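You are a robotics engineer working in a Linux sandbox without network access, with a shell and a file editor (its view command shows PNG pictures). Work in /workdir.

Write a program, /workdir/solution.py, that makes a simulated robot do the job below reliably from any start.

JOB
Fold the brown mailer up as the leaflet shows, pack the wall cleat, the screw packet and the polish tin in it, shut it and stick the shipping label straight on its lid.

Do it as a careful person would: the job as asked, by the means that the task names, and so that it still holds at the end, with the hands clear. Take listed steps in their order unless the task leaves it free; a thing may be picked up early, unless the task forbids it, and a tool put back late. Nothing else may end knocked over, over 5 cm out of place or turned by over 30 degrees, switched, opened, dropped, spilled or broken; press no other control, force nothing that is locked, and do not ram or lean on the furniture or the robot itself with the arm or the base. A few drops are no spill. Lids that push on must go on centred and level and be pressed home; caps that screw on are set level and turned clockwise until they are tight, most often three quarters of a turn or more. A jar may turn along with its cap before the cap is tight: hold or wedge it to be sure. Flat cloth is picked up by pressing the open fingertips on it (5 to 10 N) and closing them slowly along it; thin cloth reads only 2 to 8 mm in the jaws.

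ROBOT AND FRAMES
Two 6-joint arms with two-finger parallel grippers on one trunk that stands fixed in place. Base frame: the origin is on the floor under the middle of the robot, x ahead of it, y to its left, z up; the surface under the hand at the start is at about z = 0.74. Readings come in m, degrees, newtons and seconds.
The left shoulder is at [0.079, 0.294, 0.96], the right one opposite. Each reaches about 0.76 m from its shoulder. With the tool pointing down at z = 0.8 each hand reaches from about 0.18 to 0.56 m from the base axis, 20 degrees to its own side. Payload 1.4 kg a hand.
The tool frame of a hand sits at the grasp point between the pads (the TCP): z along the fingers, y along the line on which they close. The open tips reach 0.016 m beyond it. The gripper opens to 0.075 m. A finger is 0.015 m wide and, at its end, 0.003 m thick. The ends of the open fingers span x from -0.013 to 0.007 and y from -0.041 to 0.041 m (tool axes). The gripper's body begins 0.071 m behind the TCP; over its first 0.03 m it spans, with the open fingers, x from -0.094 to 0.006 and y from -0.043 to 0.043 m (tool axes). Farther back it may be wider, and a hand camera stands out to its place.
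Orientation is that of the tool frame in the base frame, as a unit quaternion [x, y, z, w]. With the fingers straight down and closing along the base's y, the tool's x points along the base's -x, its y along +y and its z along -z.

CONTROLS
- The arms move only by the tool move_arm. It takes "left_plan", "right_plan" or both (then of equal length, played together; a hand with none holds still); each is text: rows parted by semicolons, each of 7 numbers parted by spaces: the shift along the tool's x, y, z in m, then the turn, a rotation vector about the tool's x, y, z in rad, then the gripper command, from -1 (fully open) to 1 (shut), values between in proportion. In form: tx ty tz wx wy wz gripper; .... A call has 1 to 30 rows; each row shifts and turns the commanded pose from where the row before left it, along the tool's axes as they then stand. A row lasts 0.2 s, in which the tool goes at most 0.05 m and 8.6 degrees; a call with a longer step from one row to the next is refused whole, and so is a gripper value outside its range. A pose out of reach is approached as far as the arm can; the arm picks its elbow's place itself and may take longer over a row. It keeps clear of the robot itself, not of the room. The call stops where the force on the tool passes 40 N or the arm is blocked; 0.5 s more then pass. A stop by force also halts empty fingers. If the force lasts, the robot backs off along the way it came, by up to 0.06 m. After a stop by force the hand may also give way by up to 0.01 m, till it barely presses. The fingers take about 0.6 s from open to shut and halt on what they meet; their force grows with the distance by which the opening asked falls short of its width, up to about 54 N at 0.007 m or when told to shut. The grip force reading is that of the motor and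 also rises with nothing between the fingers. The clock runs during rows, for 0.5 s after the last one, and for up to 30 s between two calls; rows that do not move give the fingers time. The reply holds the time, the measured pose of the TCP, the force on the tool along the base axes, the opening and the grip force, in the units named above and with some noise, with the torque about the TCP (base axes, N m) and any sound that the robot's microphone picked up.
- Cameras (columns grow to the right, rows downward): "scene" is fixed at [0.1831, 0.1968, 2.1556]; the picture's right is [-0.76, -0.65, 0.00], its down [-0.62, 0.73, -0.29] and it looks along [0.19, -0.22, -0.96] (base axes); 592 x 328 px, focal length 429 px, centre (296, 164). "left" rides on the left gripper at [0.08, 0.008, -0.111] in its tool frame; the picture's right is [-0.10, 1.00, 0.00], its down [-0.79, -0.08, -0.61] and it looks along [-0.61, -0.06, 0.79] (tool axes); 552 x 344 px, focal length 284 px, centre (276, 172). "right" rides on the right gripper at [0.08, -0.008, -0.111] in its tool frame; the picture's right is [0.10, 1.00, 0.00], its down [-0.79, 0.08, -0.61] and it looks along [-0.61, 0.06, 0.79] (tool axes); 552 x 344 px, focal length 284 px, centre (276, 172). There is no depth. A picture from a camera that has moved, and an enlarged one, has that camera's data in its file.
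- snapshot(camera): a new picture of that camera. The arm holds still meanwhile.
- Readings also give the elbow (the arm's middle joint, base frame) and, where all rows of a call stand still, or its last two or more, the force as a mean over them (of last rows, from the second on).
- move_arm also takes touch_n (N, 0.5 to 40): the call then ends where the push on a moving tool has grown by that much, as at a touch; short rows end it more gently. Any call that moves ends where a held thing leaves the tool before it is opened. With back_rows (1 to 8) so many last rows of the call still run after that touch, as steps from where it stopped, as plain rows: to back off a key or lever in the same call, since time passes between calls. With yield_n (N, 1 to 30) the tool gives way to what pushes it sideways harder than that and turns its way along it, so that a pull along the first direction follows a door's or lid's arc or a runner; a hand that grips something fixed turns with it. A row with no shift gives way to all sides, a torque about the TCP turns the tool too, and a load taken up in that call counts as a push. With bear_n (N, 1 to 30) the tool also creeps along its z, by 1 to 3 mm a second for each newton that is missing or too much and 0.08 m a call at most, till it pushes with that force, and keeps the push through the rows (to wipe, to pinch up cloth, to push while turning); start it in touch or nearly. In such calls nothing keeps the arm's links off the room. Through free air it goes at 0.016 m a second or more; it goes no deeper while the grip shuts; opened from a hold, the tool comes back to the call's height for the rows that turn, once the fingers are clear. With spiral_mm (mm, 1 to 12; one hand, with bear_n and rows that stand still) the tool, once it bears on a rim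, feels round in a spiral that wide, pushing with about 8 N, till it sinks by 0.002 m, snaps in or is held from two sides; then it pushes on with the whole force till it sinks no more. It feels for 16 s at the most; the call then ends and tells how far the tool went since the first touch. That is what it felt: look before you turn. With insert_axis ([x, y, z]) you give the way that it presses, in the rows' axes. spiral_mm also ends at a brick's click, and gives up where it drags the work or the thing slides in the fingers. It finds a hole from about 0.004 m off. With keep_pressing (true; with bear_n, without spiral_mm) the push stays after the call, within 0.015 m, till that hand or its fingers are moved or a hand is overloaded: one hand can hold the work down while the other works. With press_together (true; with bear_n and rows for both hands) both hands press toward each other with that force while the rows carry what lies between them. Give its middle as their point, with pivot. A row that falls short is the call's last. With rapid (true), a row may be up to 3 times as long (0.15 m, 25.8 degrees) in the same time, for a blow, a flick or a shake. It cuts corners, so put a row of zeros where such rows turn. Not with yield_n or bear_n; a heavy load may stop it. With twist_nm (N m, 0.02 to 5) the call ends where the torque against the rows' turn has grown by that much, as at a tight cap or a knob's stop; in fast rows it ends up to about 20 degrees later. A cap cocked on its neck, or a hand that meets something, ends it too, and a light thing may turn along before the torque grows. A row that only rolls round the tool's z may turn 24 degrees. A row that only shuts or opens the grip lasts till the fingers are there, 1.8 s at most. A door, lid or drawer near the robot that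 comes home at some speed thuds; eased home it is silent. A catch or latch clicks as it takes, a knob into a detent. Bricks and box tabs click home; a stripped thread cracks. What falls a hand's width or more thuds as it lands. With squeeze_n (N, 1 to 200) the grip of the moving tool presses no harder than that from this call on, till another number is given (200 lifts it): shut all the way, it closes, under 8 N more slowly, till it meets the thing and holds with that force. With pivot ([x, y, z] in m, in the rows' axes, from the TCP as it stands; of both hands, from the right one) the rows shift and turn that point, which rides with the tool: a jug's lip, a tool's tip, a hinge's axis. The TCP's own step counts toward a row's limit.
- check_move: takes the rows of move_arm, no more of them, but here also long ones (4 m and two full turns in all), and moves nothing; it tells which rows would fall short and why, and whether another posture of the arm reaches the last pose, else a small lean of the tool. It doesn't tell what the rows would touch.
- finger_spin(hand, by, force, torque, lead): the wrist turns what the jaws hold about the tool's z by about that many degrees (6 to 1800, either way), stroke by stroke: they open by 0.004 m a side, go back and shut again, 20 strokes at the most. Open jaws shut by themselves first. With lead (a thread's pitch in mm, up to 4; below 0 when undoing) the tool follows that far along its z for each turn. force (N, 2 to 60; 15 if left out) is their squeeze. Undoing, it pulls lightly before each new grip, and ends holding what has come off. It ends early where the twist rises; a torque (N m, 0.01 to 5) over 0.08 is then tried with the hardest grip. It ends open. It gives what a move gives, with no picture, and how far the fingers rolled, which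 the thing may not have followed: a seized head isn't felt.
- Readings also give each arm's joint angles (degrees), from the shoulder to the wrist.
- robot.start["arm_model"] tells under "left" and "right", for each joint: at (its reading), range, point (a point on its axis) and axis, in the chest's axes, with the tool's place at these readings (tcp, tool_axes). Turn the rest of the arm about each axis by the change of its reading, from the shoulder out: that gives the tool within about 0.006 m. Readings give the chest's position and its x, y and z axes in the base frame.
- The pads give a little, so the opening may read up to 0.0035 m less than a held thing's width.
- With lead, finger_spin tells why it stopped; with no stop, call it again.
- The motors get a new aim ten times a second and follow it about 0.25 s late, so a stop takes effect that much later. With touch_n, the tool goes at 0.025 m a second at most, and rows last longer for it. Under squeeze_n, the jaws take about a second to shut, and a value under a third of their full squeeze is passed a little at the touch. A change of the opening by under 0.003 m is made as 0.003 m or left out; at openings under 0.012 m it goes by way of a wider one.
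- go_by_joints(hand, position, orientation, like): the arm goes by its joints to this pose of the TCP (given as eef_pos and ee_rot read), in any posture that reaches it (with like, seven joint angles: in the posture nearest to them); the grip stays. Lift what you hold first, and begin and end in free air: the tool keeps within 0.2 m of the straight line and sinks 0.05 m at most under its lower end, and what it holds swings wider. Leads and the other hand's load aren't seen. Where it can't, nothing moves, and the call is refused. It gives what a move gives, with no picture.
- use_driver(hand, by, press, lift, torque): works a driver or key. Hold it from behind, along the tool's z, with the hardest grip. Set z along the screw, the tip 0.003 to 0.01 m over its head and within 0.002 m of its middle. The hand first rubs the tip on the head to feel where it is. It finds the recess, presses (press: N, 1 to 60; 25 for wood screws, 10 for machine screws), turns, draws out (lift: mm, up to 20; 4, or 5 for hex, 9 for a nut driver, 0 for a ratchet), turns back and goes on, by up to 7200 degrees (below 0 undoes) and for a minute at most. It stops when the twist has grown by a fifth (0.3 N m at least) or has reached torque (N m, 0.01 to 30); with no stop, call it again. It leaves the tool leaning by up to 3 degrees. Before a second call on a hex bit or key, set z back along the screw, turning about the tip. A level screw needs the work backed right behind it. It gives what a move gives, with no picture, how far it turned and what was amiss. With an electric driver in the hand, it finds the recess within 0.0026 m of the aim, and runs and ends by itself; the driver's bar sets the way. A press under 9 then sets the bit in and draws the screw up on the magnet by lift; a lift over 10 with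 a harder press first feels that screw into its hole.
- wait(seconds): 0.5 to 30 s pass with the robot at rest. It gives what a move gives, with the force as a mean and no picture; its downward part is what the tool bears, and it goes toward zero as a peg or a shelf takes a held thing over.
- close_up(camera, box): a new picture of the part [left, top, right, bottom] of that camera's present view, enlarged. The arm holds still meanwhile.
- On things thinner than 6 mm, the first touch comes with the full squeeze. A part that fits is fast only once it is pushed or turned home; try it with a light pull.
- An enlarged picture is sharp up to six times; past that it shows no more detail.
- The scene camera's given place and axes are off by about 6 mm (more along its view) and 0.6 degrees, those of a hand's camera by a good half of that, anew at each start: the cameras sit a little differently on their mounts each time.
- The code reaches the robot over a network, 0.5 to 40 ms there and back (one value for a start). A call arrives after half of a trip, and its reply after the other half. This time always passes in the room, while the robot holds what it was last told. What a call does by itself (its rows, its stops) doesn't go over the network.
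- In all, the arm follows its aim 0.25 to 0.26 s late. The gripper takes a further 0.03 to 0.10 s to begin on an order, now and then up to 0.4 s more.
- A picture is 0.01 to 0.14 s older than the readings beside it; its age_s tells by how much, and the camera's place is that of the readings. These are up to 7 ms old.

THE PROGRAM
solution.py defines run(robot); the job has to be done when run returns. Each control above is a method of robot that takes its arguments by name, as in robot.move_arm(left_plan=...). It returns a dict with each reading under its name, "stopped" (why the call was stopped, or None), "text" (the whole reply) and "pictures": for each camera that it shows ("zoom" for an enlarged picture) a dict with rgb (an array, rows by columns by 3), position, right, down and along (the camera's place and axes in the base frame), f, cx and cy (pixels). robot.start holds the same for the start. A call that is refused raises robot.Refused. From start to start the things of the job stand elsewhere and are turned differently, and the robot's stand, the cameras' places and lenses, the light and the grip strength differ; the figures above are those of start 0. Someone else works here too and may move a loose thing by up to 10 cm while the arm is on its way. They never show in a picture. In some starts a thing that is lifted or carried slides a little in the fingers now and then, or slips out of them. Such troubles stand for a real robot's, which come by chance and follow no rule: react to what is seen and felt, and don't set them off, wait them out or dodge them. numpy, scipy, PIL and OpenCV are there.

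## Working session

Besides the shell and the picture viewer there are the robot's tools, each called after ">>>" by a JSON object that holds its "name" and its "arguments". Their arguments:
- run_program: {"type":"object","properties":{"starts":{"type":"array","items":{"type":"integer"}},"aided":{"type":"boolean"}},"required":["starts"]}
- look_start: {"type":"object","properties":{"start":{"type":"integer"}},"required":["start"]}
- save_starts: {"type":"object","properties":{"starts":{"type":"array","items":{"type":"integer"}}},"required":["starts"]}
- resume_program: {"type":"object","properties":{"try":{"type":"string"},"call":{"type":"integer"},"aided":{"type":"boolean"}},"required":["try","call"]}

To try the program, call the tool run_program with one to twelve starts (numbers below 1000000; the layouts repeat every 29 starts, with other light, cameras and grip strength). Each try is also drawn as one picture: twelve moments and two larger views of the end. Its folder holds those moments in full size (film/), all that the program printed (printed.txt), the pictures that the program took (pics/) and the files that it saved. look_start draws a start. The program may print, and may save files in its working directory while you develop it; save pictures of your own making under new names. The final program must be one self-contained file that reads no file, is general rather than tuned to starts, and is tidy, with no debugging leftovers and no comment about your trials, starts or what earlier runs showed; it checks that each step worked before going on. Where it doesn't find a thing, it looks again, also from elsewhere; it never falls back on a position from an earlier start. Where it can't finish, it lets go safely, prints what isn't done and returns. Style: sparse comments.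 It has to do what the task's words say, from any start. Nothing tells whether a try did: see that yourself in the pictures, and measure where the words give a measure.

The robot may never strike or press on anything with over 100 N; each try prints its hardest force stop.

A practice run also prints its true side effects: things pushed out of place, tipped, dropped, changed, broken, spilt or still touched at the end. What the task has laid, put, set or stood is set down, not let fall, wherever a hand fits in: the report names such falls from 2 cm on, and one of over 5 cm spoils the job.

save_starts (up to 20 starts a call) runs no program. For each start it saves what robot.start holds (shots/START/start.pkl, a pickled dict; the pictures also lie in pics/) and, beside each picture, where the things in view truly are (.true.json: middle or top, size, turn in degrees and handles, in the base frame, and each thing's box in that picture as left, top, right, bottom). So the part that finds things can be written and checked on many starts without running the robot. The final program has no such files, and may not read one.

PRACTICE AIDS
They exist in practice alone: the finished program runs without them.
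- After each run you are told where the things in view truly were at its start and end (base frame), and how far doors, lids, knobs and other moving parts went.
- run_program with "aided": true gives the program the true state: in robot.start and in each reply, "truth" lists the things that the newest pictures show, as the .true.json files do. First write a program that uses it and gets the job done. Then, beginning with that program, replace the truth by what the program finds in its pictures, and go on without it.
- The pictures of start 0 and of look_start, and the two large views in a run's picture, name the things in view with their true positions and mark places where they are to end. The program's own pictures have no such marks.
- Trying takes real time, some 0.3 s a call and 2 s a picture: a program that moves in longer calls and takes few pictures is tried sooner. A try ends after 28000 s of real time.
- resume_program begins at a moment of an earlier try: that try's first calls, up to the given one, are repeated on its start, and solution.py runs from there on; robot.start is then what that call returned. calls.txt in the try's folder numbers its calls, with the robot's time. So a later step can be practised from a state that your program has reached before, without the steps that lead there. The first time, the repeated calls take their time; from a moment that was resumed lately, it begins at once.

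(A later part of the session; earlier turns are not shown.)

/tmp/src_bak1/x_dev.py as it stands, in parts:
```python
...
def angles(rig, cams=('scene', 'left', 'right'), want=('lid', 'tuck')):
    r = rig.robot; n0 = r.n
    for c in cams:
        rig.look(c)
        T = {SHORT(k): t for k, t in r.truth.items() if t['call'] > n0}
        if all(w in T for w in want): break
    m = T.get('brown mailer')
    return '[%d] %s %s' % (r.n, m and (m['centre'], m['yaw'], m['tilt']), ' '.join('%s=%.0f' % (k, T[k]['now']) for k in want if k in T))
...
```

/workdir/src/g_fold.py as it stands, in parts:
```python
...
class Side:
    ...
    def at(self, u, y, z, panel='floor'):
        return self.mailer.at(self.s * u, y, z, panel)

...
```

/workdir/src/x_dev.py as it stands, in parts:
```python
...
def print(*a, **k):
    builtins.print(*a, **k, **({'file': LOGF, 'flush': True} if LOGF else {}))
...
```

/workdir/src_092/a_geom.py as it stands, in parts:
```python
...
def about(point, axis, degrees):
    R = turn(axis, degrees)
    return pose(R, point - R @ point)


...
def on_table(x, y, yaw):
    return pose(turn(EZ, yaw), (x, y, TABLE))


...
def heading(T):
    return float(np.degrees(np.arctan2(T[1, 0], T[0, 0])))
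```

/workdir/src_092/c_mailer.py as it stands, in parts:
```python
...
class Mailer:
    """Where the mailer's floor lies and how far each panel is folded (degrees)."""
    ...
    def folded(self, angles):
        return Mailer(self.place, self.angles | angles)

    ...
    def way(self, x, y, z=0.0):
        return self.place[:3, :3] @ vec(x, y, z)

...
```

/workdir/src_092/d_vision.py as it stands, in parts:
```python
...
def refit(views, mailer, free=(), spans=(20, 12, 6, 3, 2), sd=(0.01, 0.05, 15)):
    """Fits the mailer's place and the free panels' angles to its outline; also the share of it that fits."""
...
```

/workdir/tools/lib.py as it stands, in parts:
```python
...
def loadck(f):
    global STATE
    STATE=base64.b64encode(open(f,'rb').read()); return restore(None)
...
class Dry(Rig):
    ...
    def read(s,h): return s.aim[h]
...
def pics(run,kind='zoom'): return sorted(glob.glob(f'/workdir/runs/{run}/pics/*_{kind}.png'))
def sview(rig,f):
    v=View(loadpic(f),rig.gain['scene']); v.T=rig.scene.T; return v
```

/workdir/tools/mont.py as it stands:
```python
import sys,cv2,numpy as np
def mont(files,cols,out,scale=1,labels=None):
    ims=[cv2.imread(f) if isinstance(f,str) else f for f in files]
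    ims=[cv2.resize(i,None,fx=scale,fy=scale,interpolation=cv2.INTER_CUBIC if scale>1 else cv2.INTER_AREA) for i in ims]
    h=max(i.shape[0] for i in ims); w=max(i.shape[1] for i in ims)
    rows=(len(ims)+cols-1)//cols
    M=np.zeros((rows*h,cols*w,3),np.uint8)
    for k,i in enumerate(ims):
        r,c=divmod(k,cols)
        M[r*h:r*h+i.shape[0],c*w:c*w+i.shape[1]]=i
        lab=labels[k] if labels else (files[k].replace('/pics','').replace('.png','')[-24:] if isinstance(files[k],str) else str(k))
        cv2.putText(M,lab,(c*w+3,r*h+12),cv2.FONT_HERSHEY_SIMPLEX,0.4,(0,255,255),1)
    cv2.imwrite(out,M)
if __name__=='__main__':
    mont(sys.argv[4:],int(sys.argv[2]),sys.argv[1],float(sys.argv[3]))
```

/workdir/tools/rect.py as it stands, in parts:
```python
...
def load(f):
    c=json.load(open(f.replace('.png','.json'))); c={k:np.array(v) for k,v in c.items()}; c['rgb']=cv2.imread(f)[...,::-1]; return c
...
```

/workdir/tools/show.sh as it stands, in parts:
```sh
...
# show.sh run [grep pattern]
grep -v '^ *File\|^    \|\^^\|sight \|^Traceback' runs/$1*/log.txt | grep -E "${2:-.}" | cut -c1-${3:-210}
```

```bash
cd /workdir; sed -n '/stage screw/,/CK 2/p' runs/087_start6/log.txt | grep "packet\|shove\| end \|Look\|low\|held" | cut -c1-130 | head -40; grep -l "stage.*0\.\]$" runs/09[0-3]*/log.txt runs/088*/log.txt | wc -l; for f in runs/088*/log.txt runs/09[0-3]*/log.txt; do grep -H "stage .*\[.*\..*\..*\.\]" $f | cut -c6-90 | head -3; done | awk -F: '{print $1 $2}' | sed 's#/log.txt##' | sort | uniq | head -50
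```

```text
[83] stage screw packet [-120.  180.    0.]
[88] shove 12 12 [ 2.5 -0.1 -1.6] [-5.5  1.9  7. ] 39 [-0.2 -0.7 -3.5]
[90]   end [-18.2   8.7 -16.3] [ 6.3  0.1 -2. ] [566.  258.1] 173.0
[95]   packet 0.89 [690.4  77. ] 172 | [691.  78. 748.] -5.0
[96] stage screw packet [-120.  180.    0.]
[106] shove 12 12 [ -9.4   3.  -15.8] [-6.1  2.4  3.7] 39 [ 0.1 -1.2 -9.1]
[108]   end [ -9.6   5.  -16.5] [ 5.1 -3.6 -0.3] [566.  258.1] 173.0
[113]   packet 0.88 [693.   76.3] 173 | [693.  78. 748.] -6.0
[114] stage screw packet [-120.  200.    0.]
[123] shove 11 11 [-3.1  0.5 -6.7] [ 0.3 -0.1  9.1] 39 [ 3.3 -2.7 -9. ]
[124]   end [-11.    6.5 -16.4] [ 6.3 -1.2  0.6] [573.  276.3] 173.1
[129]   packet 0.91 [696.1  73.9] 174 | [696.  76. 748.] -6.0
[130] stage screw packet [-120.  200.    0.]
[140] shove 11 11 [-12.2   4.3 -15.2] [ 2.  -0.6  3.6] 39 [14.7 -5.5 -8.5]
[141]   end [-12.1   6.6 -16.5] [ 6.3 -1.7  0.4] [573.  276.3] 173.1
[146]   packet 0.91 [696.9  73.8] 173 | [697.  76. 748.] -7.0
[147] stage screw packet [-120.  200.    0.]
[157] shove 11 11 [-10.1   2.9 -15.3] [ 3.  -0.9  3.9] 39 [ 15.6  -5.9 -10.1]
[158]   end [-10.9   5.7 -16.5] [ 6.2 -2.5  0.5] [573.  276.3] 173.1
[163]   packet 0.89 [696.8  72.6] 172 | [697.  76. 748.] -7.0
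[164] stage screw packet [-120.  200.    0.]
[174] shove 11 11 [-16.2   5.  -13.9] [ 1.7 -0.3  0.3] 39 [14.1 -5.2 -2.9]
[175]   end [-21.7   8.6 -16.1] [ 5.4 -1.4 -1.1] [573.  276.3] 173.1
[180]   packet 0.89 [696.8  72.6] 172 | [697.  76. 748.] -7.0
[181] stage screw packet [-120.  200.    0.]
[191] shove 11 11 [-14.9   5.9 -12.9] [-2.2  0.6  1.6] 39 [16.2 -5.6 -5.3]
[192]   end [-19.6   7.  -16.1] [ 4.8 -1.9 -1.2] [573.  276.3] 173.1
[197]   packet 0.91 [696.9  73.8] 173 | [697.  76. 748.] -7.0
[198] stage screw packet [-120.  200.    0.]
[208] shove 11 11 [-12.8   4.3 -15.3] [ 1.8 -0.6  3.5] 39 [18.5 -6.3 -8.6]
[209]   end [-15.4   6.  -16.4] [ 5.9 -2.   0.4] [573.  276.3] 173.1
[214]   packet 0.89 [696.8  72.6] 172 | [697.  76. 748.] -7.0
[215] stage screw packet [-120.  200.    0.]
[225] shove 11 11 [-15.    5.6 -15.3] [-0.6 -0.2  1.9] 39 [20.  -5.4 -7.5]
[226]   end [-16.5   5.5 -16.3] [ 5.7 -1.9  0.3] [573.  276.3] 173.1
[231]   packet 0.91 [696.9  73.8] 173 | [697.  76. 748.] -7.0
[232] stage screw packet [-120.  200.    0.]
[242] shove 11 11 [-15.3   5.5 -14.1] [-0.4 -0.3  2. ] 39 [17.6 -4.5 -7.1]
[243]   end [-16.8   5.3 -16.1] [ 4.7 -2.  -0.2] [573.  276.3] 173.1
[248]   packet 0.91 [696.9  73.8] 173 | [697.  76. 748.] -7.0
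34
088_start10[93] stage screw packet [-60.  80.   0.]
088_start11[160] stage wall cleat [ 240. -120.    0.]
088_start11[189] stage wall cleat [-20. -40.   0.]
088_start14[50] stage wall cleat [40. 20.  0.]
088_start14[54] stage wall cleat [40. 20.  0.]
088_start14[58] stage wall cleat [40. 20.  0.]
088_start17[46] stage screw packet [-20.  60.   0.]
088_start17[58] stage polish tin [-40.   0.   0.]
088_start23[100] stage wall cleat [160. -40.   0.]
088_start23[115] stage screw packet [ 20. -40.   0.]
088_start23[128] stage wall cleat [ 20. -40.   0.]
088_start4[105] stage wall cleat [ 40. -20.   0.]
088_start4[59] stage wall cleat [ 40. -20.   0.]
088_start4[82] stage wall cleat [ 40. -20.   0.]
088_start8[50] stage screw packet [-60.  40.   0.]
090_start13[48] stage screw packet [-60.  40.   0.]
090_start14[50] stage wall cleat [40. 20.  0.]
090_start14[63] stage wall cleat [20. 40.  0.]
090_start14[77] stage polish tin [40.  0.  0.]
090_start16[50] stage screw packet [-40.   0.   0.]
090_start16[68] stage screw packet [-80.  40.   0.]
090_start17[46] stage screw packet [-20.  60.   0.]
090_start17[60] stage polish tin [-40.   0.   0.]
090_start21[95] stage screw packet [-20.  80.   0.]
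090_start4[59] stage wall cleat [ 40. -20.   0.]
091_start14[50] stage wall cleat [40. 20.  0.]
091_start14[63] stage wall cleat [40. 20.  0.]
091_start14[77] stage polish tin [40.  0.  0.]
091_start17[46] stage screw packet [-20.  60.   0.]
091_start17[50] stage screw packet [-20.  60.   0.]
091_start17[54] stage screw packet [-20.  60.   0.]
091_start22[48] stage screw packet [-40.   0.   0.]
091_start27[95] stage screw packet [-100.  100.    0.]
091_start4[59] stage wall cleat [ 40. -20.   0.]
091_start6[90] stage screw packet [-120.  180.    0.]
091_start6[94] stage screw packet [-120.  180.    0.]
091_start6[98] stage screw packet [-120.  180.    0.]
091_start8[50] stage screw packet [-60.  40.   0.]
091_start8[67] stage screw packet [-60.  60.   0.]
091_start8[76] stage screw packet [-20.  40.   0.]
092_start14[50] stage wall cleat [40. 20.  0.]
092_start14[63] stage wall cleat [20. 40.  0.]
092_start14[77] stage polish tin [40.  0.  0.]
092_start17[46] stage screw packet [-20.  60.   0.]
092_start17[60] stage polish tin [-40.   0.   0.]
092_start21[93] stage screw packet [-20.  80.   0.]
092_start22[123] stage screw packet [40. 20.  0.]
092_start22[48] stage screw packet [-40.   0.   0.]
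092_start4[59] stage wall cleat [ 40. -20.   0.]
093_start323[50] stage wall cleat [ 40. -60.   0.]
```

```bash
cd /workdir; sed -n '/CK 3/,$p' runs/093_start324/log.txt | cut -c1-230 | head -48
```

```text
CK 3 502 t 812.4
[509]   lag [ 0.8 -1.  -0. ] [-1.   0.2  0. ]
[509]   lag [ 0.8 -1.  -0. ] [-1.   0.2  0. ]
[515] seen [383.6  -1.2] -91.7 0.73 back=46 | (384 0 -92 0) Rbe=90
[518]   held l [40.1 36.4  0.8] [ 1.3  1.9 23.6] w0.0 
[521]   down r [  25.2 -116.     2.5] [ 0.1 -0.6  1.6] w60.2 
[522] beyond -3.5 -1.25 [-10.   -4.2   1.4]
[523]   edge r [ 18.3 -80.4  30.6] [-0.1  0.5 -2.3] w60.2 
[524]   lifted r [ 21.4 -58.5  67.9] [-1.5 -0.5 -1.6] w36.0 
[526]   out r [  31.6 -114.    10.6] [-0.6 -0.5  2.3] w60.2 
[527]   swept r [ 34.9 -10.9  34.1] [-1.8 -2.6  1.6] w34.2 
[528]   set r [ 34.2 -10.3  34.4] [-1.8 -2.1  1.8] w34.2 
[529]   free r [ 26.5 -53.2  96.6] [ 0.3  0.1 -3.2] w34.2 
[531] seen [383.9  -1.5] -91.6 0.72 front=2 | (383 0 -92 0) Rbe=90
[534]   held r [ 62.4 -87.2   2.8] [-0.7 -0.5 18.1] w0.0 
[538]   tilt58 l [102.6 -26.2 148.6] [ 6.  -1.4 -3.2] w2.0 
[540]   tilt30 l [101.4  27.  113.4] [-5.1  2.9 -1.1] w2.0 
[542]   tilt0 l [99.3 62.8 53.5] [-5.3  1.9  2.5] w2.0 
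[546] seen [390.9  -6.1] -90.9 0.86 front=29 back=43 | (391 -5 -91 0) Rbe=90
[549]   held l [39.5 38.4  1.4] [ 0.4  1.5 21.8] w0.0 
[551]   out r [  28.6 -115.8   10.5] [0.2 0.  2.4] w59.8 
[552]   swept r [ 31.7 -12.3  38.7] [-9.8 -1.5 15. ] w33.5 
[553]   set r [ 31.4 -11.1  37.7] [-8.2 -0.9 11.7] w33.5 
[554]   free r [ 25.  -52.8  97.2] [ 0.4 -0.6 -2.1] w33.7 
[556] seen [391.   -6.2] -90.8 0.73 front=86 | (391 -5 -91 0) Lfe=-12 Rbe=90 Rfe=-12
[559]   held r [ 52.9 -59.3   0.8] [ 0.1 -1.4 16.2] w0.0 
[561]   behind l [ 153.2 -101.1   41.7] [-0.3 -0.2  2.4] w20.1 
[562]   90 l [116.  -53.   44.4] [-2.5  3.8  0.8] w59.7 
[563]   150 l [ 76.  -60.5  40.9] [-0.4  3.   0.6] w18.4 
[564]   shut l [ 74.7 -64.5  39.5] [ 3.5 -1.7  0.1] w7.7 
[565]   open l [ 74.4 -57.7  41.5] [-4.9  2.4  0.9] w21.8 
[566]   free l [119.3 -51.3 101.8] [ 3.9 -1.6 -0.2] w50.0 
[570] seen [392.  -9.] -93.7 0.61 | (391 -7 -94 0) Lfe=91 Rbe=90 Rfe=-12
[574]   held l [ 54.2 -59.2   0.8] [ 1.1  0.7 17.9] w0.0 
[576]   behind r [ 151.6 -101.2   39.9] [0.  0.2 2.8] w20.1 
[577]   90 r [113.9 -54.   42.1] [-2.9 -3.1  0.8] w59.8 
  [578] STOPPED stopped in row 7 (left hand): the force on the tool passed its limit at 40 N (the readings are from after the stop); the commanded pose is now the measured one
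Looking again, as stopped in row 7 (left hand): the force on the tool passed its limit at 40 N (the readings are from after the stop); the commanded pose is now the measured one
[588] seen [392.6  -2.3] -99.2 0.24 | (379 -2 -99 38) Lfe=91 Rbe=90 Rfe=90
[592]   held l [ 45.2 -57.4  16.6] [-3.3  3.5 19.9] w0.0 
[594]   behind r [ 152.  -100.    39.4] [-0.1  0.5  2.4] w20.6 
[595]   90 r [130.5 -57.   42.2] [ -7.  -10.6  17.1] w60.2 
[596]   150 r [ 81.1 -45.6  40.3] [ 0.9 -6.6  4.4] w20.6 
[597]   shut r [ 79.7 -46.5  40.9] [ 7.3 -4.4  6. ] w14.5 
Looking again, as the right hand has not got the front ear flat on its wall
[606] seen [371.6  -5. ] -94.8 0.19 | (357 -21 -94 36) Lfe=91 Rbe=90 Rfe=103
[611]   held l [ 67.8 -65.6   0.7] [0.6 5.3 8. ] w0.0 
[613]   behind r [ 152.8 -100.8   37.9] [ 0.1 -0.6  2. ] w20.1 
```

```bash
cd /workdir; sed -n '/^def pinch_ear/,/^def crease_wing/p' src/g_fold.py | grep -v "^\s*dbg\|^\s*dbl"
```

```text
def pinch_ear(side, wall, spot, pitch=0):
    outward = side.mailer.way(side.s, 0) * 6 * MM  # the ear may lean out
    side.go((shifted(on_ear(side, wall, pitch, spot, 55), outward), 0.048), rest=1)
    side.go(shifted(on_ear(side, wall, pitch, spot), outward), step=0.02, rest=1)
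    side.go((on_ear(side, wall, pitch, spot), 0.03), (on_ear(side, wall, pitch, spot), 0), rest=4)
    expect_layers(side, 1, 'the back ear')


def swing_back_wall(side, taken, start, end, spot, pitch=0):
    """Swings the wall by its ear, which was taken at some angle; the hand rises where it bears too hard."""
    def held(wall, rise):
        return on_ear(side, wall, pitch + wall - taken, spot, rise - 2.5 * np.clip((wall - taken) / 20, 0, 1))

    rise = (side.rig.goal(side.hand) - held(start, 0))[2, 3] / MM
    for leg in np.array_split(np.linspace(start, end, 9)[1:], 1 + int(max(end - start, 0) / 14)):
        side.go(*[held(wall, rise) for wall in leg], step=0.008, rest=1)
        rise += max(side.rig.force(side.hand)[2] - 14, 0) / 4


def let_go(side, jaw=0.025, back=0.07):
    T = side.rig.goal(side.hand)
    side.go((T, jaw), rest=2)
    side.go(shifted(T, -T[:3, 2] * back), step=0.025)


def slide(rig, mailer, place, *hands):
    """Moves the held mailer, and makes up for what the hands then lag behind."""
    shift = place @ inv(mailer.place)
    ends = {hand: apply(shift @ rig.where(hand), TIP) for hand in hands}
    rig.move({hand: [shift @ rig.goal(hand)] for hand in hands}, step=0.012, swing=3, rest=1)
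    for _ in range(2):
        lags = {hand: (ends[hand] - apply(rig.where(hand), TIP)) * (1, 1, 0) for hand in hands}
        if 3 * MM < max(map(norm, lags.values())) < 25 * MM:
            rig.move({hand: [shifted(rig.goal(hand), 0.8 * lag)] for hand, lag in lags.items()}, step=0.008, rest=1)
    mailer.place = place


def crease_back_wall(rig, mailer, place):
    """Also draws the blank to a place while both hands hold it."""
    right, left = Side(rig, mailer, 'right'), Side(rig, mailer, 'left')
    start, pitch = mailer.angles['back'], np.interp(mailer.place[0, 3], (0.275, 0.33), (-22, 0))
    pinch_ear(right, start, (11, 40), pitch)
    swing_back_wall(right, start, start, 48, (11, 40), pitch)
    pinch_ear(left, 48, (30, 38))
    slide(rig, mailer, place @ pose(None, vec(-6, -16, 0) * MM), *HANDS)  # the swings push the blank on by this much
    let_go(right)
    right.go(parked('right'))
    swing_back_wall(left, 48, 48, 94, (30, 38))
    rig.pause(SETTING)
    swing_back_wall(left, 48, 94, 50, (30, 38))
    let_go(left)
    left.go(parked('left'))


def ease_front_wall(rig, mailer):
    """Raises the floor from the held front wall, so that the wall then stands off the table."""
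    right, left = Side(rig, mailer, 'right'), Side(rig, mailer, 'left')
    back = mailer.angles['back']

    def swing(*angles):
        places = [about(mailer.at(0, -65.6, 1.5), mailer.way(1, 0), a) @ mailer.place for a in angles]
        left.go(*[on_ear(Side(rig, Mailer(place), 'left'), back - 0.4 * a, -0.4 * a, (30, 38))
                  for place, a in zip(places, angles)], step=0.01, rest=1)

    R = right.facing(18, 12, 88)
    hold_down(right, R, 62, -84, z=5)
    pinch_ear(left, back, (30, 38))
    swing(10, 20, 30, 40, 50, 58)
    rig.pause(SETTING)
    swing(50, 40, 30)
    right.go(right.tip(R, 62, -85, 15), right.tip(R, 66, -95, 55), right.tip(R, 80, -95, 100), step=0.015)
    swing(20, 10, 0)
    let_go(left)
    rig.move({hand: [parked(hand)] for hand in HANDS})


def crease_front_wall(rig, mailer, push):
    side, other = Side(rig, mailer, 'right'), Side(rig, mailer, 'left')
    hold_down(other, other.facing(24, -7, 78), 35, 38, force=21)
    wall = Flap(side, (28, -65.6), (0, -1), 68.7, push)
    if push:
        wall.catch(-3.5, 7)
    else:
        side.go(side.tip(side.facing(10, 12, 88), 28, -110, 90))
    wall.sweep(147)
    rig.pause(SETTING)
    wall.leave()
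    withdraw(rig, *HANDS)


def crease_front_ear(rig, mailer, hand):
    side, other = Side(rig, mailer, hand), Side(rig, mailer, OTHER[hand])
    hold_down(other, other.facing(8, 5), 50, -57)  # this finger also backs the wall
    frame = mailer.folded({'front': 89}).frames()['front']
    R = frame[:3, :3] @ turn(EZ, side.s * 20) @ axes(EY, side.s * EX)

    def jaws(u, far, near, y=-103, push=(0, 0)):
        T = tool(R, apply(frame, vec(side.s * u, y, (far + near) / 2) * MM))
        return rig.arm[hand].pushing(T, frame[:3, :3] @ vec(side.s * push[0], 0, push[1])), (far - near) * MM

    side.go(jaws(150, -22, -42, -150), rest=1)
    side.go(jaws(150, -22, -42), step=0.02, rest=1)
    side.go(jaws(151, 12, -20, push=(0, 2)), jaws(139, 28, -22, push=(-1.5, 1)), jaws(120, 38, -22, push=(-2.5, 0)), step=0.008, rest=1)
    side.go(jaws(102, 42, -14, push=(-2.5, 0)), jaws(88, 38, -4, push=(-2, 0)), jaws(80, 28, 0, push=(-1.5, 0)), jaws(72, 20, 0), step=0.008, rest=1)
    side.go(jaws(72, 4, 4), rest=5, squeeze_n=18)
    expect_layers(side, 2.3, 'the front ear flat on its wall')
    side.go(jaws(72, 22, 0), rest=1, squeeze_n=200)
    side.go(jaws(76, 34, 0, -120), jaws(90, 36, -2, -145), jaws(120, 40, -10, -165), step=0.012)
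    side.go(parked(hand))
    lift_off(other)


def roll_side_wall(rig, mailer, hand):
    side, other = Side(rig, mailer, hand), Side(rig, mailer, OTHER[hand])
    level = rig.goal(other.hand)

    def far(u, z, lean, away, jaw=0, push=(0, 0)):
        T = side.tip(side.facing(lean, away), u, -8, z, -jaw / 2)
        return rig.arm[hand].pushing(T, mailer.way(side.s * push[0], 0, push[1])), jaw * MM

    def spot(outer, inner, d=50):
        half = (outer + inner) / 2
        return (vec(103.3, 1.5) + 69.1 * vec(cosd(outer), sind(outer)) + 6.7 * vec(cosd(half), sind(half))
                + d * vec(cosd(inner), sind(inner)) + 4 * vec(sind(inner), -cosd(inner)))

    side.go(far(262, 90, 32, 10))
    for tilt in (9, 12, 15):  # the other hand tips the blank, so that the finger gets under its edge
        side.go(far(264, 10, 32, 10), step=0.02)
        other.go(about(other.at(103, 0, 0), mailer.way(0, other.s), tilt) @ level, swing=2, rest=1)
        side.go(far(231, 10, 32, 10), step=0.01, rest=1)
        if side.outward() < 236.5:
            break
    other.go(level, swing=2, rest=1)

    def rolled(outer, inner, d, lean, away, jaw, force=2):
        return far(*spot(outer, inner, d), lean, away, jaw, force * vec(-sind(inner), min(cosd(inner), 0)))

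    side.go(far(218, 28, 32, 12, push=(-1, 0)), rolled(35, 60, 48, 32, 16, 20), rolled(55, 80, 42, 32, 20, 40),
            rolled(75, 102, 38, 28, 25, 60), rolled(92, 125, 38, 22, 27, 72), step=0.008, rest=1)
    side.go(rolled(92, 150, 38, 16, 27, 72, 3), rolled(92, 170, 38, 13, 27, 72, 3), step=0.008, rest=1)
    side.go(rolled(90, 190, 38, 10, 27, 66, 4), rolled(90, 210, 42, 5, 27, 58, 4), rolled(90, 228, 50, 0, 27, 52, 4),
            step=0.008, rest=1)
    side.go(far(75, 26, 0, 27, 42), far(88, 24, 0, 27, 22), step=0.008, rest=1)


def latch_wall(side, is_latched):
    """Squeezes a rolled wall and draws its inner layer down until the tabs click home; keeps hold of it."""
    rig, R = side.rig, side.facing(0, 27)
    for z, squeeze in ((27, 12), (32, 12), (36, 15), (32, 18), (36, 18), (28, 18), (36, 18)):
        side.go((side.tip(R, 99, -8, z), 0.022), step=0.008, rest=1)
        side.go((side.tip(R, 105, -8, z), 0.022), (side.tip(R, 100, -8, z), 0), rest=5, squeeze_n=200)
        if rig.width(side.hand) < 0.006:
            raise Trouble(f'the {side.hand} wall has not rolled over')
        if rig.width(side.hand) < 0.012:
            side.go(side.tip(R, 100, -8, z), rest=1, squeeze_n=squeeze)
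            for low in (z - 7, z - 12, 11):
                if is_latched() or rig.force(side.hand)[2] > 27:
                    break
                side.go(side.tip(R, 100, -8, low), step=0.002, rest=2)
        if is_latched():
            side.go(shifted(rig.where(side.hand), EZ * MM), rest=2, squeeze_n=200)
            return
        side.go((rig.goal(side.hand), 0.022), rest=2)
    raise Trouble(f'the tabs of the {side.hand} wall do not click home')


def is_rolled(side):
    """Whether the table shows where a side wall would lie."""
    points = np.array([side.at(u, y, 10) for u in (140, 152, 164) for y in (-40, -15, 10)])
    return card_evidence(side.rig.zoom(points, 0.1), points).mean() < 0


def astride(side, panel, u, y, far, near, lean, push=(0, 0)):
    """Pose and jaw width for fingers that lie along a standing panel, far and near mm inside of its outer face."""
    frame = side.mailer.frames()[panel]
    down = 1 if panel == 'front' else -1
    R = frame[:3, :3] @ turn(EZ, side.s * down * lean) @ axes(down * EY, side.s * EX)
    T = tool(R, apply(frame, vec(side.s * u, y, (far + near) / 2) * MM))
    return side.rig.arm[side.hand].pushing(T, frame[:3, :3] @ vec(side.s * push[0], 0, push[1])), (far - near) * MM


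def crease_wing(rig, mailer, hand):
```

```bash
cd /workdir; sed -n '1,/^def pinch_ear/p' src/g_fold.py | grep -v "^\s*dbg\|^\s*dbl"; sed -n '/CK 4/,$p' runs/093_start343/log.txt | cut -c1-200 | head -52
```

```text
# ---------------------------------------------------------------- folding

SETTING = 9  # seconds that a crease is held for it to keep most of its fold


class Side:
    """One hand's view of the mailer, in mm: u points from the middle to the hand's side, y to the lid, z up."""

    def __init__(self, rig, mailer, hand):
        self.rig, self.mailer, self.hand, self.s = rig, mailer, hand, -SIDE[hand]

    def at(self, u, y, z, panel='floor'):
        return self.mailer.at(self.s * u, y, z, panel)

    def facing(self, inward=0, away=0, yaw=0):
        """Hand axes: the fingers point inward and away by these angles; at yaw 0 they close along u."""
        R = turn(EY, self.s * inward) @ turn(EX, away) @ turn(EZ, self.s * yaw) @ axes(-EZ, -EY)
        return self.mailer.place[:3, :3] @ R

    def tip(self, R, u, y, z, out=0):
        """The pose with the fingertips' middle, or the point out mm toward the outer finger, at a place."""
        return tool(R, self.at(u, y, z), TIP + EY * SIDE[self.hand] * out * MM)

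    def go(self, *path, **options):
        self.rig.go(self.hand, *path, **options)

    def outward(self):
        """The fingertips' u."""
        return self.s * apply(inv(self.mailer.place) @ self.rig.where(self.hand), TIP)[0] / MM


def hold_down(side, R, u, y, z=2, force=16):
    rig, hand = side.rig, side.hand
    side.go((side.tip(R, u + 8, y + 6, 93 + z), 0), side.tip(R, u, y + 6, 40 + z), rest=1)
    T = side.tip(R, u, y, z)
    side.go(side.tip(R, u, y, 12 + z), T, step=0.012, rest=1)
    asked = force - 5
    for _ in range(3):
        side.go(rig.arm[hand].pushing(T, -EZ * asked), step=0.004, rest=2)
        missing = force + 2 - rig.force(hand)[2]
        if abs(missing) < 3:
            break
        asked += 0.7 * missing


class Flap:
    """A panel that lies flat, worked by one hand's outer finger. r is measured outward from its hinge."""

    def __init__(self, side, hinge, out, length, push=8):
        self.side, self.hinge, self.out, self.length, self.push = side, vec(*hinge), vec(*out), length, push
        self.yaw = 97  # the tip's lower corner leads

    def finger(self, r, z, lean, jaw, push=(0, 0)):
        side = self.side
        if self.out[0]:
            R, offset = side.facing(lean), jaw / 2
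        else:
            R, offset = side.facing(10, lean, self.yaw), -jaw / 2
        T = side.tip(R, *(self.hinge + r * self.out), z, offset)
        force = side.mailer.way(*(-push[0] * self.out * (side.s, 1)), push[1])
        return side.rig.arm[side.hand].pushing(T, force), jaw * MM

    def beyond(self):
        """How far outside the free edge the outer finger stands (mm)."""
        side = self.side
        off = apply(side.rig.where(side.hand), TIP) - apply(self.finger(self.length, 0, 12, 60)[0], TIP)
        return off @ side.mailer.way(*(self.out * (side.s, 1))) / MM

    def catch(self, low, tries=1):
        """Lifts the free edge with the finger's pad, far enough for it to stay off the table."""
        side, L = self.side, self.length
        side.go(self.finger(L + 7, 40, 12, 60), rest=1)
        side.go(self.finger(L + 7, 4, 12, 60), step=0.012)
        for left in range(tries)[::-1]:
            side.go(self.finger(L + 7, low, 12, 60), step=0.008, rest=1)
            on_top = side.rig.force(side.hand)[2] > 9
            side.go(self.finger(L, low, 12, 60, (self.push, 0)), step=0.01, rest=min(left, 2))
            if not left or -10 < self.beyond() < 0.5:
                break
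            if self.beyond() > 0:  # the table's edge is in the way
                low += 1.3
            elif on_top:
                raise Trouble('the finger finds no edge to lift')
            else:
                side.go(self.finger(L - 5, 6, 12, 60), self.finger(L + 7, 6, 12, 60), step=0.01)
                low -= 2.5
        side.go(self.finger(L, low + 20, 12, 60, (self.push, 0)), step=0.001)
        side.go(*[self.finger(L * cosd(a), L * sind(a) - 4, 12, np.interp(a, (30, 60), (60, 36)),
                              (np.interp(a, (10, 50), (self.push, 4)), 0)) for a in range(20, 71, 10)], step=0.006)
        side.go(self.finger(L - 5, L - 5, 12, 50), step=0.015)

    def sweep(self, end, grasp=15):
        """Gets a finger under the lifted edge and carries it on round the hinge."""
        self.yaw, path = 88, []
        self.side.go(self.finger(self.length + 12, 45, 12, 60), self.finger(self.length + 8, 4, 12, 60), step=0.015, rest=1)
        for a in np.linspace(20, end, 13):
            lean, jaw = np.interp(a, (20, 80), (12, 36)), np.interp(a, (30, 70), (60, 34))
            slope = max(a, 90 - lean)
            r, z = self.length * vec(cosd(a), sind(a)) - grasp * vec(cosd(slope), sind(slope))
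            down = max(a - 80, 0)
            path.append(self.finger(r, max(z, 4), lean, jaw, 4 * vec(cosd(down), -sind(down))))
        self.side.go(*path, step=0.008, rest=1)

    def flatten(self):
        r = 22 - self.length
        self.side.go(self.finger(r, 16, 36, 34, (1, -5)), self.finger(r, 9, 36, 34, (0, -12)), step=0.008, rest=2)
        self.side.go(self.finger(r + 3, 22, 36, 34))

    def leave(self):
        r = 22 - self.length
        self.side.go(self.finger(r + 20, 55, 36, 34), self.finger(r + 55, 90, 25, 34), step=0.02)


def lift_off(side):
    """Takes a holding finger off the floor, away from the front wall."""
    T = side.rig.where(side.hand)
    side.go(*[shifted(T, side.mailer.way(0, y, z) * MM) for y, z in ((0, 10), (12, 20), (14, 60), (10, 110))],
            step=0.015)
    side.go(parked(side.hand))


def withdraw(rig, *hands):
    rig.move({hand: [shifted(rig.goal(hand), EZ * 0.07), parked(hand)] for hand in hands})


def crease_back_ear(rig, mailer, hand):
    side, other = Side(rig, mailer, hand), Side(rig, mailer, OTHER[hand])
    hold_down(other, other.facing(20, 10), 42, 96)
    ear = Flap(side, (100.4, 96), (1, 0), 61)
    ear.catch(-8)
    ear.sweep(140)
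    ear.flatten()
    ear.leave()
    withdraw(rig, *HANDS)


def on_ear(side, wall, pitch, spot, dz=0):
    """The pose that holds the standing back ear at a spot (mm along the wall, mm off it)."""
    y, z = turn(EZ, wall)[:2, :2] @ spot
    return side.tip(side.facing(0, pitch), 100, 65.6 + y, 1.5 + z + dz)


def expect_layers(side, layers, what):
    if not -2 < side.rig.width(side.hand) / MM - 3 * layers < 3:
        raise Trouble(f'the {side.hand} hand has not got {what}')


def pinch_ear(side, wall, spot, pitch=0):
CK 4 260 t 446.5
[264]   swing54 r [101.5  45.8  54.9] [-1.7 -1.   5.7] w2.1 
[265]   swing66 r [101.9  35.2  52.3] [-1.7  0.3 14.2] w2.1 
[266]   swing78 r [100.3  36.   47. ] [-2.8 -0.2 11.7] w2.1 
[267]   swing90 r [98.1 31.7 40.6] [-2.7 -0.7  7.5] w2.1 
[268] seen [386.5  -2.2] -84.9 0.77 back=87 | (387 0 -85 0) back=87 front=84 Lbe=89 Rbe=93 Rfe=91
[269]   swing92 r [97.2 31.4 39.6] [-2.3 -0.7  6.8] w2.1 
[270] seen [387.4  -1.9] -84.6 0.77 back=89 | (387 0 -85 0) back=89 front=84 Lbe=89 Rbe=93 Rfe=91
[273]   tilted l [265.   -9.9  10.1] [-0.8 -1.   3.2] w0.0 
[274]   under l [233.5 -12.3   8.1] [ 1.8  3.6 -2.1] w0.0 
[276]   90 l [110.  -13.3  99.1] [-4.4  3.5  2.6] w71.6 
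[277]   168 l [ 89.6 -12.8  79.6] [-3.7  2.5  2.4] w71.8 
[278]   228 l [ 91.6 -12.6  38.1] [-2.1  1.   3.9] w52.2 
  [279] STOPPED stopped in row 4 (left hand): the held thing left the tool; the commanded pose is now the measured one
[279]   250 l [92.8 -8.  28.2] [-0.7 -1.9 -0.8] w22.2 
  [281] STOPPED stopped in row 4 (right hand): the force on the tool passed its limit at 40 N (the readings are from after the stop); the commanded pose is now the measured one
Looking again, as stopped in row 4 (right hand): the force on the tool passed its limit at 40 N (the readings are from after the stop); the commanded pose is now the measured one
[291] seen [419.4   3.7] -88.2 0.32 back=100 | (396 4 -88 35) front=82 Lfe=89 Linner=57 Louter=50 Ltop=41 Rfe=91
[295] seen [419.7   0. ] -88.3 0.39 back=59 | (396 4 -88 35) front=82 Lfe=89 Linner=57 Louter=50 Ltop=41 Rfe=91
[299]   swing70 r [98.6 44.5 64.3] [ 0.1  0.8 17.9] w1.7 
[300]   swing82 r [92.6 52.4 63.6] [-1.7 -0.2 14. ] w1.7 
[301]   swing90 r [91.5 54.3 63.6] [-1.3 -0.5 11.3] w1.7 
[304] seen [421.2   5.9] -87.4 0.23 back=86 | (398 6 -89 35) back=36 front=82 Lbe=86 Rbe=92 Rfe=91 Router=5
[305]   swing93 r [92.  54.6 63.5] [-0.5 -0.3 13. ] w1.7 
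[308] seen [419.2   5.6] -87.2 0.23 back=85 | (397 6 -89 34) back=34 front=82 Lbe=86 Rbe=93 Rfe=91 Router=5
[309]   swing96 r [91.6 53.3 63.6] [-1.1 -1.  12.4] w1.5 
[312] seen [414.9   5.9] -87.5 0.23 back=84 | (395 6 -89 31) back=32 front=84 Lbe=86 Rbe=93 Rfe=90 Router=5
Looking again, as the back wall does not stand square
[318] seen [417.2  20.1] -89.2 0.35 back=79 | (397 6 -89 33) front=85 Lfe=89 Linner=57 Louter=50 Ltop=41 Rfe=89
[322] seen [417.2   2.6] -89.1 0.38 back=58 | (397 6 -89 33) front=85 Lfe=89 Linner=57 Louter=50 Ltop=41 Rfe=89
[326]   swing69 r [99.2 47.3 64. ] [-1.6 -0.6 17.7] w1.7 
[327]   swing82 r [92.9 53.4 63.4] [-1.9 -0.2 15.4] w1.7 
[328]   swing90 r [92.3 53.1 64. ] [-2.3 -0.5 16.8] w1.7 
[331] seen [413.6   8. ] -88.2 0.23 back=83 | (396 8 -90 30) back=34 front=85 Lbe=86 Rbe=94 Rfe=89 Router=6
[332]   swing94 r [92.  53.  64.2] [ 0.1  0.  11.3] w1.7 
[335] seen [415.3   8.1] -88.1 0.23 back=83 | (396 8 -90 30) back=34 front=85 Lbe=86 Rbe=93 Rfe=89 Router=6
[336]   swing98 r [92.1 50.1 64.8] [-2.3 -0.5 15.5] w1.7 
[339] seen [411.8   8. ] -88.5 0.24 back=83 | (395 9 -90 28) back=33 front=85 Lbe=86 Rbe=93 Rfe=88 Router=6
Looking again, as the back wall does not stand square
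[345] seen [416.5   9.9] -90.8 0.33 back=77 | (397 10 -91 33) front=84 Lfe=89 Linner=57 Louter=50 Ltop=41 Rfe=85
[349] seen [416.5   6.4] -90.9 0.37 back=57 | (397 10 -91 33) front=84 Lfe=89 Linner=57 Louter=50 Ltop=41 Rfe=85
Looking again, as the right hand has not got the back ear
[358] seen [416.6   0.5] -90.9 0.37 back=57 | (397 10 -91 33) front=84 Lfe=89 Linner=57 Louter=50 Ltop=41 Rfe=85
[362] seen [416.7   4.6] -90.9 0.37 back=57 | (397 10 -91 33) front=84 Lfe=89 Linner=57 Louter=50 Ltop=41 Rfe=85
Looking again, as the right hand has not got the back ear
[371] seen [416.6   0.5] -90.9 0.37 back=57 | (397 10 -91 33) front=84 Lfe=89 Linner=57 Louter=50 Ltop=41 Rfe=85
[375] seen [416.8   4.6] -90.9 0.36 back=57 | (397 10 -91 33) front=84 Lfe=89 Linner=57 Louter=50 Ltop=41 Rfe=85
Looking again, as the right hand has not got the back ear
[384] seen [417.9   1.2] -90.9 0.38 back=57 | (397 10 -91 33) front=84 Lfe=89 Linner=57 Louter=50 Ltop=41 Rfe=85
[388] seen [417.8   4.9] -90.9 0.38 back=57 | (397 10 -91 33) front=84 Lfe=89 Linner=57 Louter=50 Ltop=41 Rfe=85
Traceback (most recent call last):
  File "solution.py", line 2550, in dev_run
```

```bash
cd /workdir; for f in runs/08[78]*/log.txt runs/09[0-3]*/log.txt; do grep -H -B1 "passed its limit" $f | grep -v "Looking\|^--" | sed 's#runs/##; s#/log.txt##; s/: the force on.*//; s/stopped in //' | cut -c1-110; done | grep -v "shove\|steer" | head -50; cat /tmp/w4.py; python3 /tmp/w4.py 093_start324 left 574 580;  python3 /tmp/w4.py 093_start324 right 574 580; python3 /tmp/w4.py 093_start343 right 278 283;  python3 /tmp/w4.py 093_start343 left 278 283
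```

```text
087_start20-[305] low [-7.9  2.   7. ] [-0.7 -4.9 38.9]
087_start20:  [306] STOPPED row 1 (left hand)
087_start4-[181] seen [280.4   2.3] -88.6 0.75 Rbe=100 | (279 2 -88 0) Lbe=91
087_start4:  [193] STOPPED row 10 (left hand)
087_start4-[214] seen [363.7  10.2] -91.0 0.70 | (363 10 -91 0) 
087_start4:  [217] STOPPED row 7 (right hand)
087_start4-[303]   90 l [117.9 -46.6  39.2] [-2.8  5.9  2.1] w52.3 
087_start4:  [304] STOPPED row 6 (right hand)
088_start11-  [451] HEARD heard: click, click
088_start11:  [451] STOPPED row 9 (left hand)
088_start17-[400]   90 l [150.   94.1 132.1] [-1.8 19.8 27.2] w52.0 
088_start17:  [401] STOPPED row 4 (left hand)
088_start17-[415]   90 l [150.3  94.3 131.4] [-3.1 20.2 27.8] w52.2 
088_start17:  [416] STOPPED row 4 (left hand)
088_start17-[430]   90 l [150.2  94.5 130.5] [-0.3 18.3 25.9] w52.2 
088_start17:  [431] STOPPED row 6 (left hand)
088_start2:  [99] STOPPED row 7 (left hand)
090_start11:  [134] STOPPED row 16 (left hand)
090_start11:  [161] STOPPED row 19 (left hand)
090_start14-[241] seen [387.8  -6.1] -92.4 0.73 front=82 | (388 -5 -92 0) Lfe=-40 Rbe=91 Rfe=-40
090_start14:  [242] STOPPED row 11 (right hand)
090_start14-[247] seen [386.4  -8.5] -91.6 0.71 | (386 -8 -92 0) Lfe=-40 Rbe=91 Rfe=-40
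090_start14:  [248] STOPPED row 11 (right hand)
090_start14-[253] seen [384.9 -11.5] -91.5 0.70 | (385 -11 -92 0) Lfe=-40 Rbe=91 Rfe=-40
090_start14:  [254] STOPPED row 11 (right hand)
090_start14-[259] seen [383.8 -15. ] -90.9 0.69 | (384 -14 -91 0) Lfe=-40 Rbe=91 Rfe=-40
090_start14:  [260] STOPPED row 11 (right hand)
090_start17-[237]   out r [  32.7 -115.3   10.8] [-0.2  0.1  2.5] w60.0 
090_start17:  [238] STOPPED row 29 (right hand)
090_start17-[297] beyond -16.0 -20.5 [-13.1  -5.3   5.9]
090_start17:  [299] STOPPED row 5 (right hand)
090_start17-[393]   down r [  30.8 -114.6   -6.8] [-11.1   0.3  27.5] w59.3 
090_start17:  [394] STOPPED row 7 (right hand)
090_start17-[469]   out r [  34.1 -116.6   10. ] [-1.9  0.3  1.6] w59.6 
090_start17:  [470] STOPPED row 9 (left hand)
090_start17-[472] tight travel left 9.9
090_start17:  [474] STOPPED row 5 (left hand)
090_start17-[523] seen [ 377.  -117.6] -89.8 0.58 front=86 | (376 -117 -90 0) back=40 front=95 Rbe=91 Rfe=-41
090_start17:  [524] STOPPED row 8 (right hand)
090_start17-[531] seen [ 375.5 -121. ] -89.8 0.36 | (375 -120 -90 0) back=40 front=95 Rbe=90 Rfe=-41
090_start17:  [532] STOPPED row 8 (right hand)
090_start17-[539] seen [ 371.5 -124.2] -89.1 0.31 | (368 -123 -90 0) back=39 front=95 Rbe=90 Rfe=-41
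090_start17:  [540] STOPPED row 8 (right hand)
090_start17-[547] seen [ 367.7 -127.8] -89.2 0.30 | (364 -126 -90 0) back=39 front=95 Rbe=90 Rfe=-41
090_start17:  [548] STOPPED row 8 (right hand)
090_start18-[192] seen [376.6  -2.8] -87.0 0.88 front=87 | (375 -1 -87 0) Lbe=89 Lfe=-41 Rfe=-41
090_start18:  [193] STOPPED row 11 (right hand)
090_start18-[198] seen [376.4  -5.6] -86.9 0.69 | (375 -4 -87 0) Lbe=89 Lfe=-41 Rfe=-41
090_start18:  [199] STOPPED row 11 (right hand)
090_start19-[203] seen [377.2  -2.6] -88.9 0.81 front=86 | (378 -3 -89 0) Lbe=90 Lfe=-35 Rfe=-35
import pickle,sys,numpy as np
np.set_printoptions(precision=0,suppress=True,linewidth=200)
L=pickle.load(open('/workdir/runs/%s/log.pkl'%sys.argv[1],'rb')); h=sys.argv[2]
for n,aim,rep,o in L:
    if int(sys.argv[3])<=n<=int(sys.argv[4]):
        print(n,aim[h][:3,3]*1000,np.array(rep[h+'_eef_pos'])*1000-aim[h][:3,3]*1000,np.array(rep[h+'_joint angles']),np.array(rep[h+'_contact_force']),rep['text'].split('\n')[0][:90])
574 [333.  61. 746.] [ 4. -8. 11.] [ 36.  40.   0. 105.  28.  86.  32.] [ 2.  0. 18.] time_s: 989.0
575 [333.  61. 746.] [ 4. -8. 11.] [ 36.  40.   0. 105.  28.  86.  32.] [ 1.  1. 19.] time_s: 992.3
576 [333.  61. 746.] [ 4. -8. 11.] [ 36.  40.   0. 105.  28.  86.  32.] [ 1.  0. 19.] time_s: 993.6
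577 [333.  61. 746.] [ 4. -8. 11.] [ 36.  40.   0. 105.  28.  86.  32.] [ 1.  2. 19.] time_s: 996.6
578 [333.  61. 746.] [  5. -10.  12.] [ 36.  39.   0. 105.  28.  86.  32.] [-1.  1.  1.] time_s: 998.4
579 [338.  51. 759.] [ 5. -7.  8.] [ 36.  38.   0. 104.  28.  84.  32.] [ 3. -2. -2.] time_s: 999.6
580 [333.  59. 870.] [ 5. -3.  6.] [35. 25.  0. 98. 48. 84. 32.] [ 0. -1. -2.] time_s: 1002.1
574 [ 270. -320.  977.] [ 0.  2. -1.] [ -6.  -6.   0. 111.  72.  89.  -1.] [ 1. -0. -2.] time_s: 989.0
575 [ 280. -150.  844.] [-2. -3.  1.] [ 32.  -2.   0. 138.  28.  75. -53.] [-0. -1.  2.] time_s: 992.3
576 [ 281. -150.  797.] [-2. -1.  2.] [ 32.   7.   0. 143.  15.  75. -54.] [0. 0. 3.] time_s: 993.6
577 [ 326. -115.  800.] [ 2. -2.  1.] [ 32.  16.   0. 131.  16.  74. -54.] [-3. -3.  1.] time_s: 996.6
578 [330. -80. 802.] [0. 0. 0.] [ 36.  20.   0. 125.  18.  73. -50.] [ 3.  4. -0.] time_s: 998.4
579 [330. -80. 802.] [0. 0. 0.] [ 36.  20.   0. 125.  17.  72. -50.] [2. 3. 0.] time_s: 999.6
580 [330. -80. 802.] [ 0. -0.  0.] [ 36.  20.   0. 125.  17.  72. -50.] [2. 2. 0.] time_s: 1002.1
278 [ 410. -102.  780.] [6. 1. 6.] [ 37.  27.   0. 129. -14. 116.  26.] [-2. -0.  3.] time_s: 477.0
279 [ 410. -102.  780.] [6. 3. 6.] [ 37.  27.   0. 129. -15. 116.  26.] [-1. -0.  2.] time_s: 479.0
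280 [ 410. -102.  780.] [6. 3. 6.] [ 37.  27.   0. 129. -15. 116.  26.] [-0. -0.  1.] time_s: 479.9
281 [ 410. -102.  780.] [8. 3. 8.] [ 37.  27.   0. 129. -15. 116.  25.] [-2. -1.  0.] time_s: 481.1
282 [ 410. -102.  780.] [7. 3. 8.] [ 37.  27.   0. 129. -15. 116.  25.] [1. 1. 0.] time_s: 482.4
283 [ 410. -102.  780.] [7. 3. 8.] [ 37.  27.   0. 129. -15. 116.  25.] [0. 0. 1.] time_s: 484.5
278 [354.  90. 791.] [ 3. -9.  5.] [ 40.  24.   0. 122.  13. 108.  41.] [-2.  1.  4.] time_s: 477.0
279 [362.  83. 787.] [0. 0. 0.] [ 39.  24.   0. 125.   7. 107.  41.] [-1. -2. -1.] time_s: 479.0
280 [361.  89. 785.] [ 1. -5.  2.] [ 39.  24.   0. 125.   8. 107.  41.] [ 1. -2. -1.] time_s: 479.9
281 [362.  91. 787.] [0. 0. 0.] [ 38.  24.   0. 125.   8. 107.  39.] [ 2. -4.  2.] time_s: 481.1
282 [362.  91. 787.] [-0.  2. -1.] [ 38.  24.   0. 126.   8. 107.  39.] [ 2. -2. -1.] time_s: 482.4
283 [334.  88. 874.] [ 2. -3. -1.] [ 41.   8.   0. 122.  26. 107.  42.] [-0.  0. -3.] time_s: 484.5
```

```bash
cd /workdir; sed -n '/^class Mailer/,$p' src/c_mailer.py; sed -n '/^def refit/,/^def find_mailer/p' src/d_vision.py | head -70; cat > /tmp/a3.py <<'E'
import pickle,glob,numpy as np,re
np.set_printoptions(precision=0,suppress=True,linewidth=200)
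for f in sorted(glob.glob('/workdir/runs/09[23]*/log.pkl')):
    L=pickle.load(open(f,'rb'))
    for (n0,a0,r0,o0),(n,a,r,o) in zip(L,L[1:]):
        s=r['stopped']
        if s and n-n0<=1:
            h=re.search(r'\((\w+) hand',s); h=h[1] if h else 'left'; ot='left' if h=='right' else 'right'
            if r0[ot+'_contact_force'][2]>9 or 'force' in s: print(f[14:26],n,s[:62],'| other',np.array(r0[ot+'_contact_force']),np.array(r[ot+'_contact_force']))
E
python3 /tmp/a3.py | head -14
```

```text
class Mailer:
    """Where the mailer's floor lies and how far each panel is folded (degrees)."""

    def __init__(self, place, angles=None):
        self.place = place
        self.angles = dict.fromkeys(NAMES, 0.0) | (angles or {})

    def folded(self, angles):
        return Mailer(self.place, self.angles | angles)

    def frames(self):
        frames = {}
        for name, (parent, point, axis, _) in PANELS.items():
            frames[name] = frames[parent] @ about(point, axis, self.angles[name]) if parent else self.place
        return frames

    def corners(self):
        return {name: apply(frame, flat(PANELS[name][3], CARD / 2)) for name, frame in self.frames().items()}

    def at(self, x, y, z=0.0, panel='floor'):
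        frame = self.place if panel == 'floor' else self.frames()[panel]
        return apply(frame, vec(x, y, z) * MM)

    def way(self, x, y, z=0.0):
        return self.place[:3, :3] @ vec(x, y, z)

    def clearance(self, centres, radii):
        """The least room between spheres and the panels that stand up."""
        least = np.inf
        for name, frame in self.frames().items():
            if frame[2, 2] < 0.95:
                p = apply(inv(frame), centres)
                least = min(least, (np.hypot(distance_to(PANELS[name][3], p[:, :2]), p[:, 2] - CARD / 2) - radii).min())
        return least - CARD / 2

    def hidden(self, eye, points, frames, but=None):
        """Which points have card between them and the eye."""
        covered = np.zeros(len(points), bool)
        for k, name in enumerate(NAMES):
            back = inv(frames[name])
            e, p = apply(back, eye), apply(back, points)
            t = (CARD / 2 - e[2]) / (p[:, 2] - e[2] + 1e-12)
            before = (t > 0) & ((1 - t) * np.linalg.norm(p - e, axis=1) > 2 * MM)
            if but is not None:
                before &= but != k
            covered[before] |= inside(PANELS[name][3], (e + t[:, None] * (p - e))[before, :2])
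        return covered

def refit(views, mailer, free=(), spans=(20, 12, 6, 3, 2), sd=(0.01, 0.05, 15)):
    """Fits the mailer's place and the free panels' angles to its outline; also the share of it that fits."""
    spread = np.r_[sd[0], sd[0], sd[1], [sd[2]] * len(free)]

    def varied(x):
        return Mailer(mailer.place @ nudge(vec(x[0], x[1], 0, 0, 0, x[2])),
                      mailer.angles | {name: mailer.angles[name] + d for name, d in zip(free, x[3:])})

    x = np.zeros(len(spread))
    for span in spans:
        guess, found, expected = varied(x), [], 0
        for view in views:
            points, out, up, frames = rim_in_view(view, guess, view.T)
            pixels = view.project(points)
            along = view.project(points + np.cross(up, out) * MM) - pixels
            normals = along[:, ::-1] * (1, -1) / (np.linalg.norm(along, axis=1)[:, None] + 1e-9)
            normals *= np.sign(((view.project(points + out * MM) - pixels) * normals).sum(1))[:, None]
            offset, height = edge_offsets(view, pixels, normals, span)
            eye = view.T[:3, 3]
            behind = view.on_level(pixels + normals * 4, TABLE - 5 * MM)
            ok = ~guess.hidden(eye, behind, frames)
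            expected += ok.sum()
            ok &= height > 0.1
            found.append((view, ok, (points - rim_points(guess))[ok], normals[ok],
                          ((pixels * normals).sum(1) + offset)[ok]))

        def misfit(x):
            rim = rim_points(varied(x))
            return np.concatenate([(v.project(rim[ok] + d) * n).sum(1) - aim for v, ok, d, n, aim in found])

        for _ in range(3):
            r = misfit(x)
            J = np.stack([(misfit(x + d) - r) / 1e-3 for d in np.diag(spread) * 1e-3], 1)
            w = 1 / (1 + (r / (0.15 * span)) ** 2) / (0.3 * span) ** 2
            x = x - spread * np.linalg.solve(J.T @ (J * w[:, None]) + np.eye(len(x)), J.T @ (w * r) + x / spread)
    return varied(x), (np.abs(r) < 1.2).sum() / (expected + 1)
092_start4/l 166 stopped in row 3 (left hand): the force on the tool passed its | other [-3. -0. -2.] [-1.  0.  1.]
092_start5/l 450 stopped in row 2 (right hand): the force on the tool passed it | other [-0.  3. 26.] [0. 2. 8.]
093_start323 226 stopped in row 3 (left hand): the force on the tool passed its | other [-3.  1. -2.] [-0. -0.  0.]
093_start324 578 stopped in row 7 (left hand): the force on the tool passed its | other [-3. -3.  1.] [ 3.  4. -0.]
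093_start343 281 stopped in row 4 (right hand): the force on the tool passed it | other [ 1. -2. -1.] [ 2. -4.  2.]
```

```bash
cd /workdir; cat > /tmp/a4.py <<'E'
exec(open('/workdir/tools/lib.py').read())
def tipped(m,a=36): return Mailer(about(m.at(0,65.6,0),m.way(-1,0),a)@m.place,m.angles|{'back':a})
for run,ck,calls,pl in (('093_start324',3,(556,570,588,606),None),('093_start343',4,(260,291,295,318),(0.387,0,-85))):
    rig,st=loadck(f'/workdir/runs/{run}/ck_{ck}.pkl'); m=st['mailer']
    m=m.folded({'front':85,'left front ear':90,'right front ear':90*(ck==4),'back':45})
    m.place=on_table(*pl) if pl else on_table(0.392,-0.009,-93.7)
    fs=pics(run); num=lambda f:int(os.path.basename(f)[:3])
    for c in calls:
        f=max([f for f in fs if num(f)<=c],key=num); v=sview(rig,f)
        a,sa=refit([v],m,('back',)); b,sb=refit([v],tipped(m),('back',))
        print(run,c,num(f),round(sa,2),round(a.angles['back']),round(sb,2),round(b.angles['back']),b.place[:3,3]*1000,round(heading(b.place)))
E
python3 /tmp/a4.py
```

```text
093_start324 556 543 0.58 46 0.17 28 [376.4   1.2 799.4] -91
093_start324 570 557 0.58 47 0.16 31 [392.9  -1.7 787.4] -91
093_start324 588 574 0.57 46 0.17 32 [392.6  -1.7 787.6] -91
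093_start324 606 600 0.72 43 0.2 37 [400.8  -6.3 781.4] -90
093_start343 260 258 0.58 43 0.15 44 [383.6  -1.4 790.2] -88
093_start343 291 285 0.83 42 0.14 58 [377.4  -7.9 795.1] -88
093_start343 295 285 0.83 42 0.14 58 [377.4  -7.9 795.1] -88
093_start343 318 310 0.47 54 0.15 45 [397.4   0.5 780.1] -85
```

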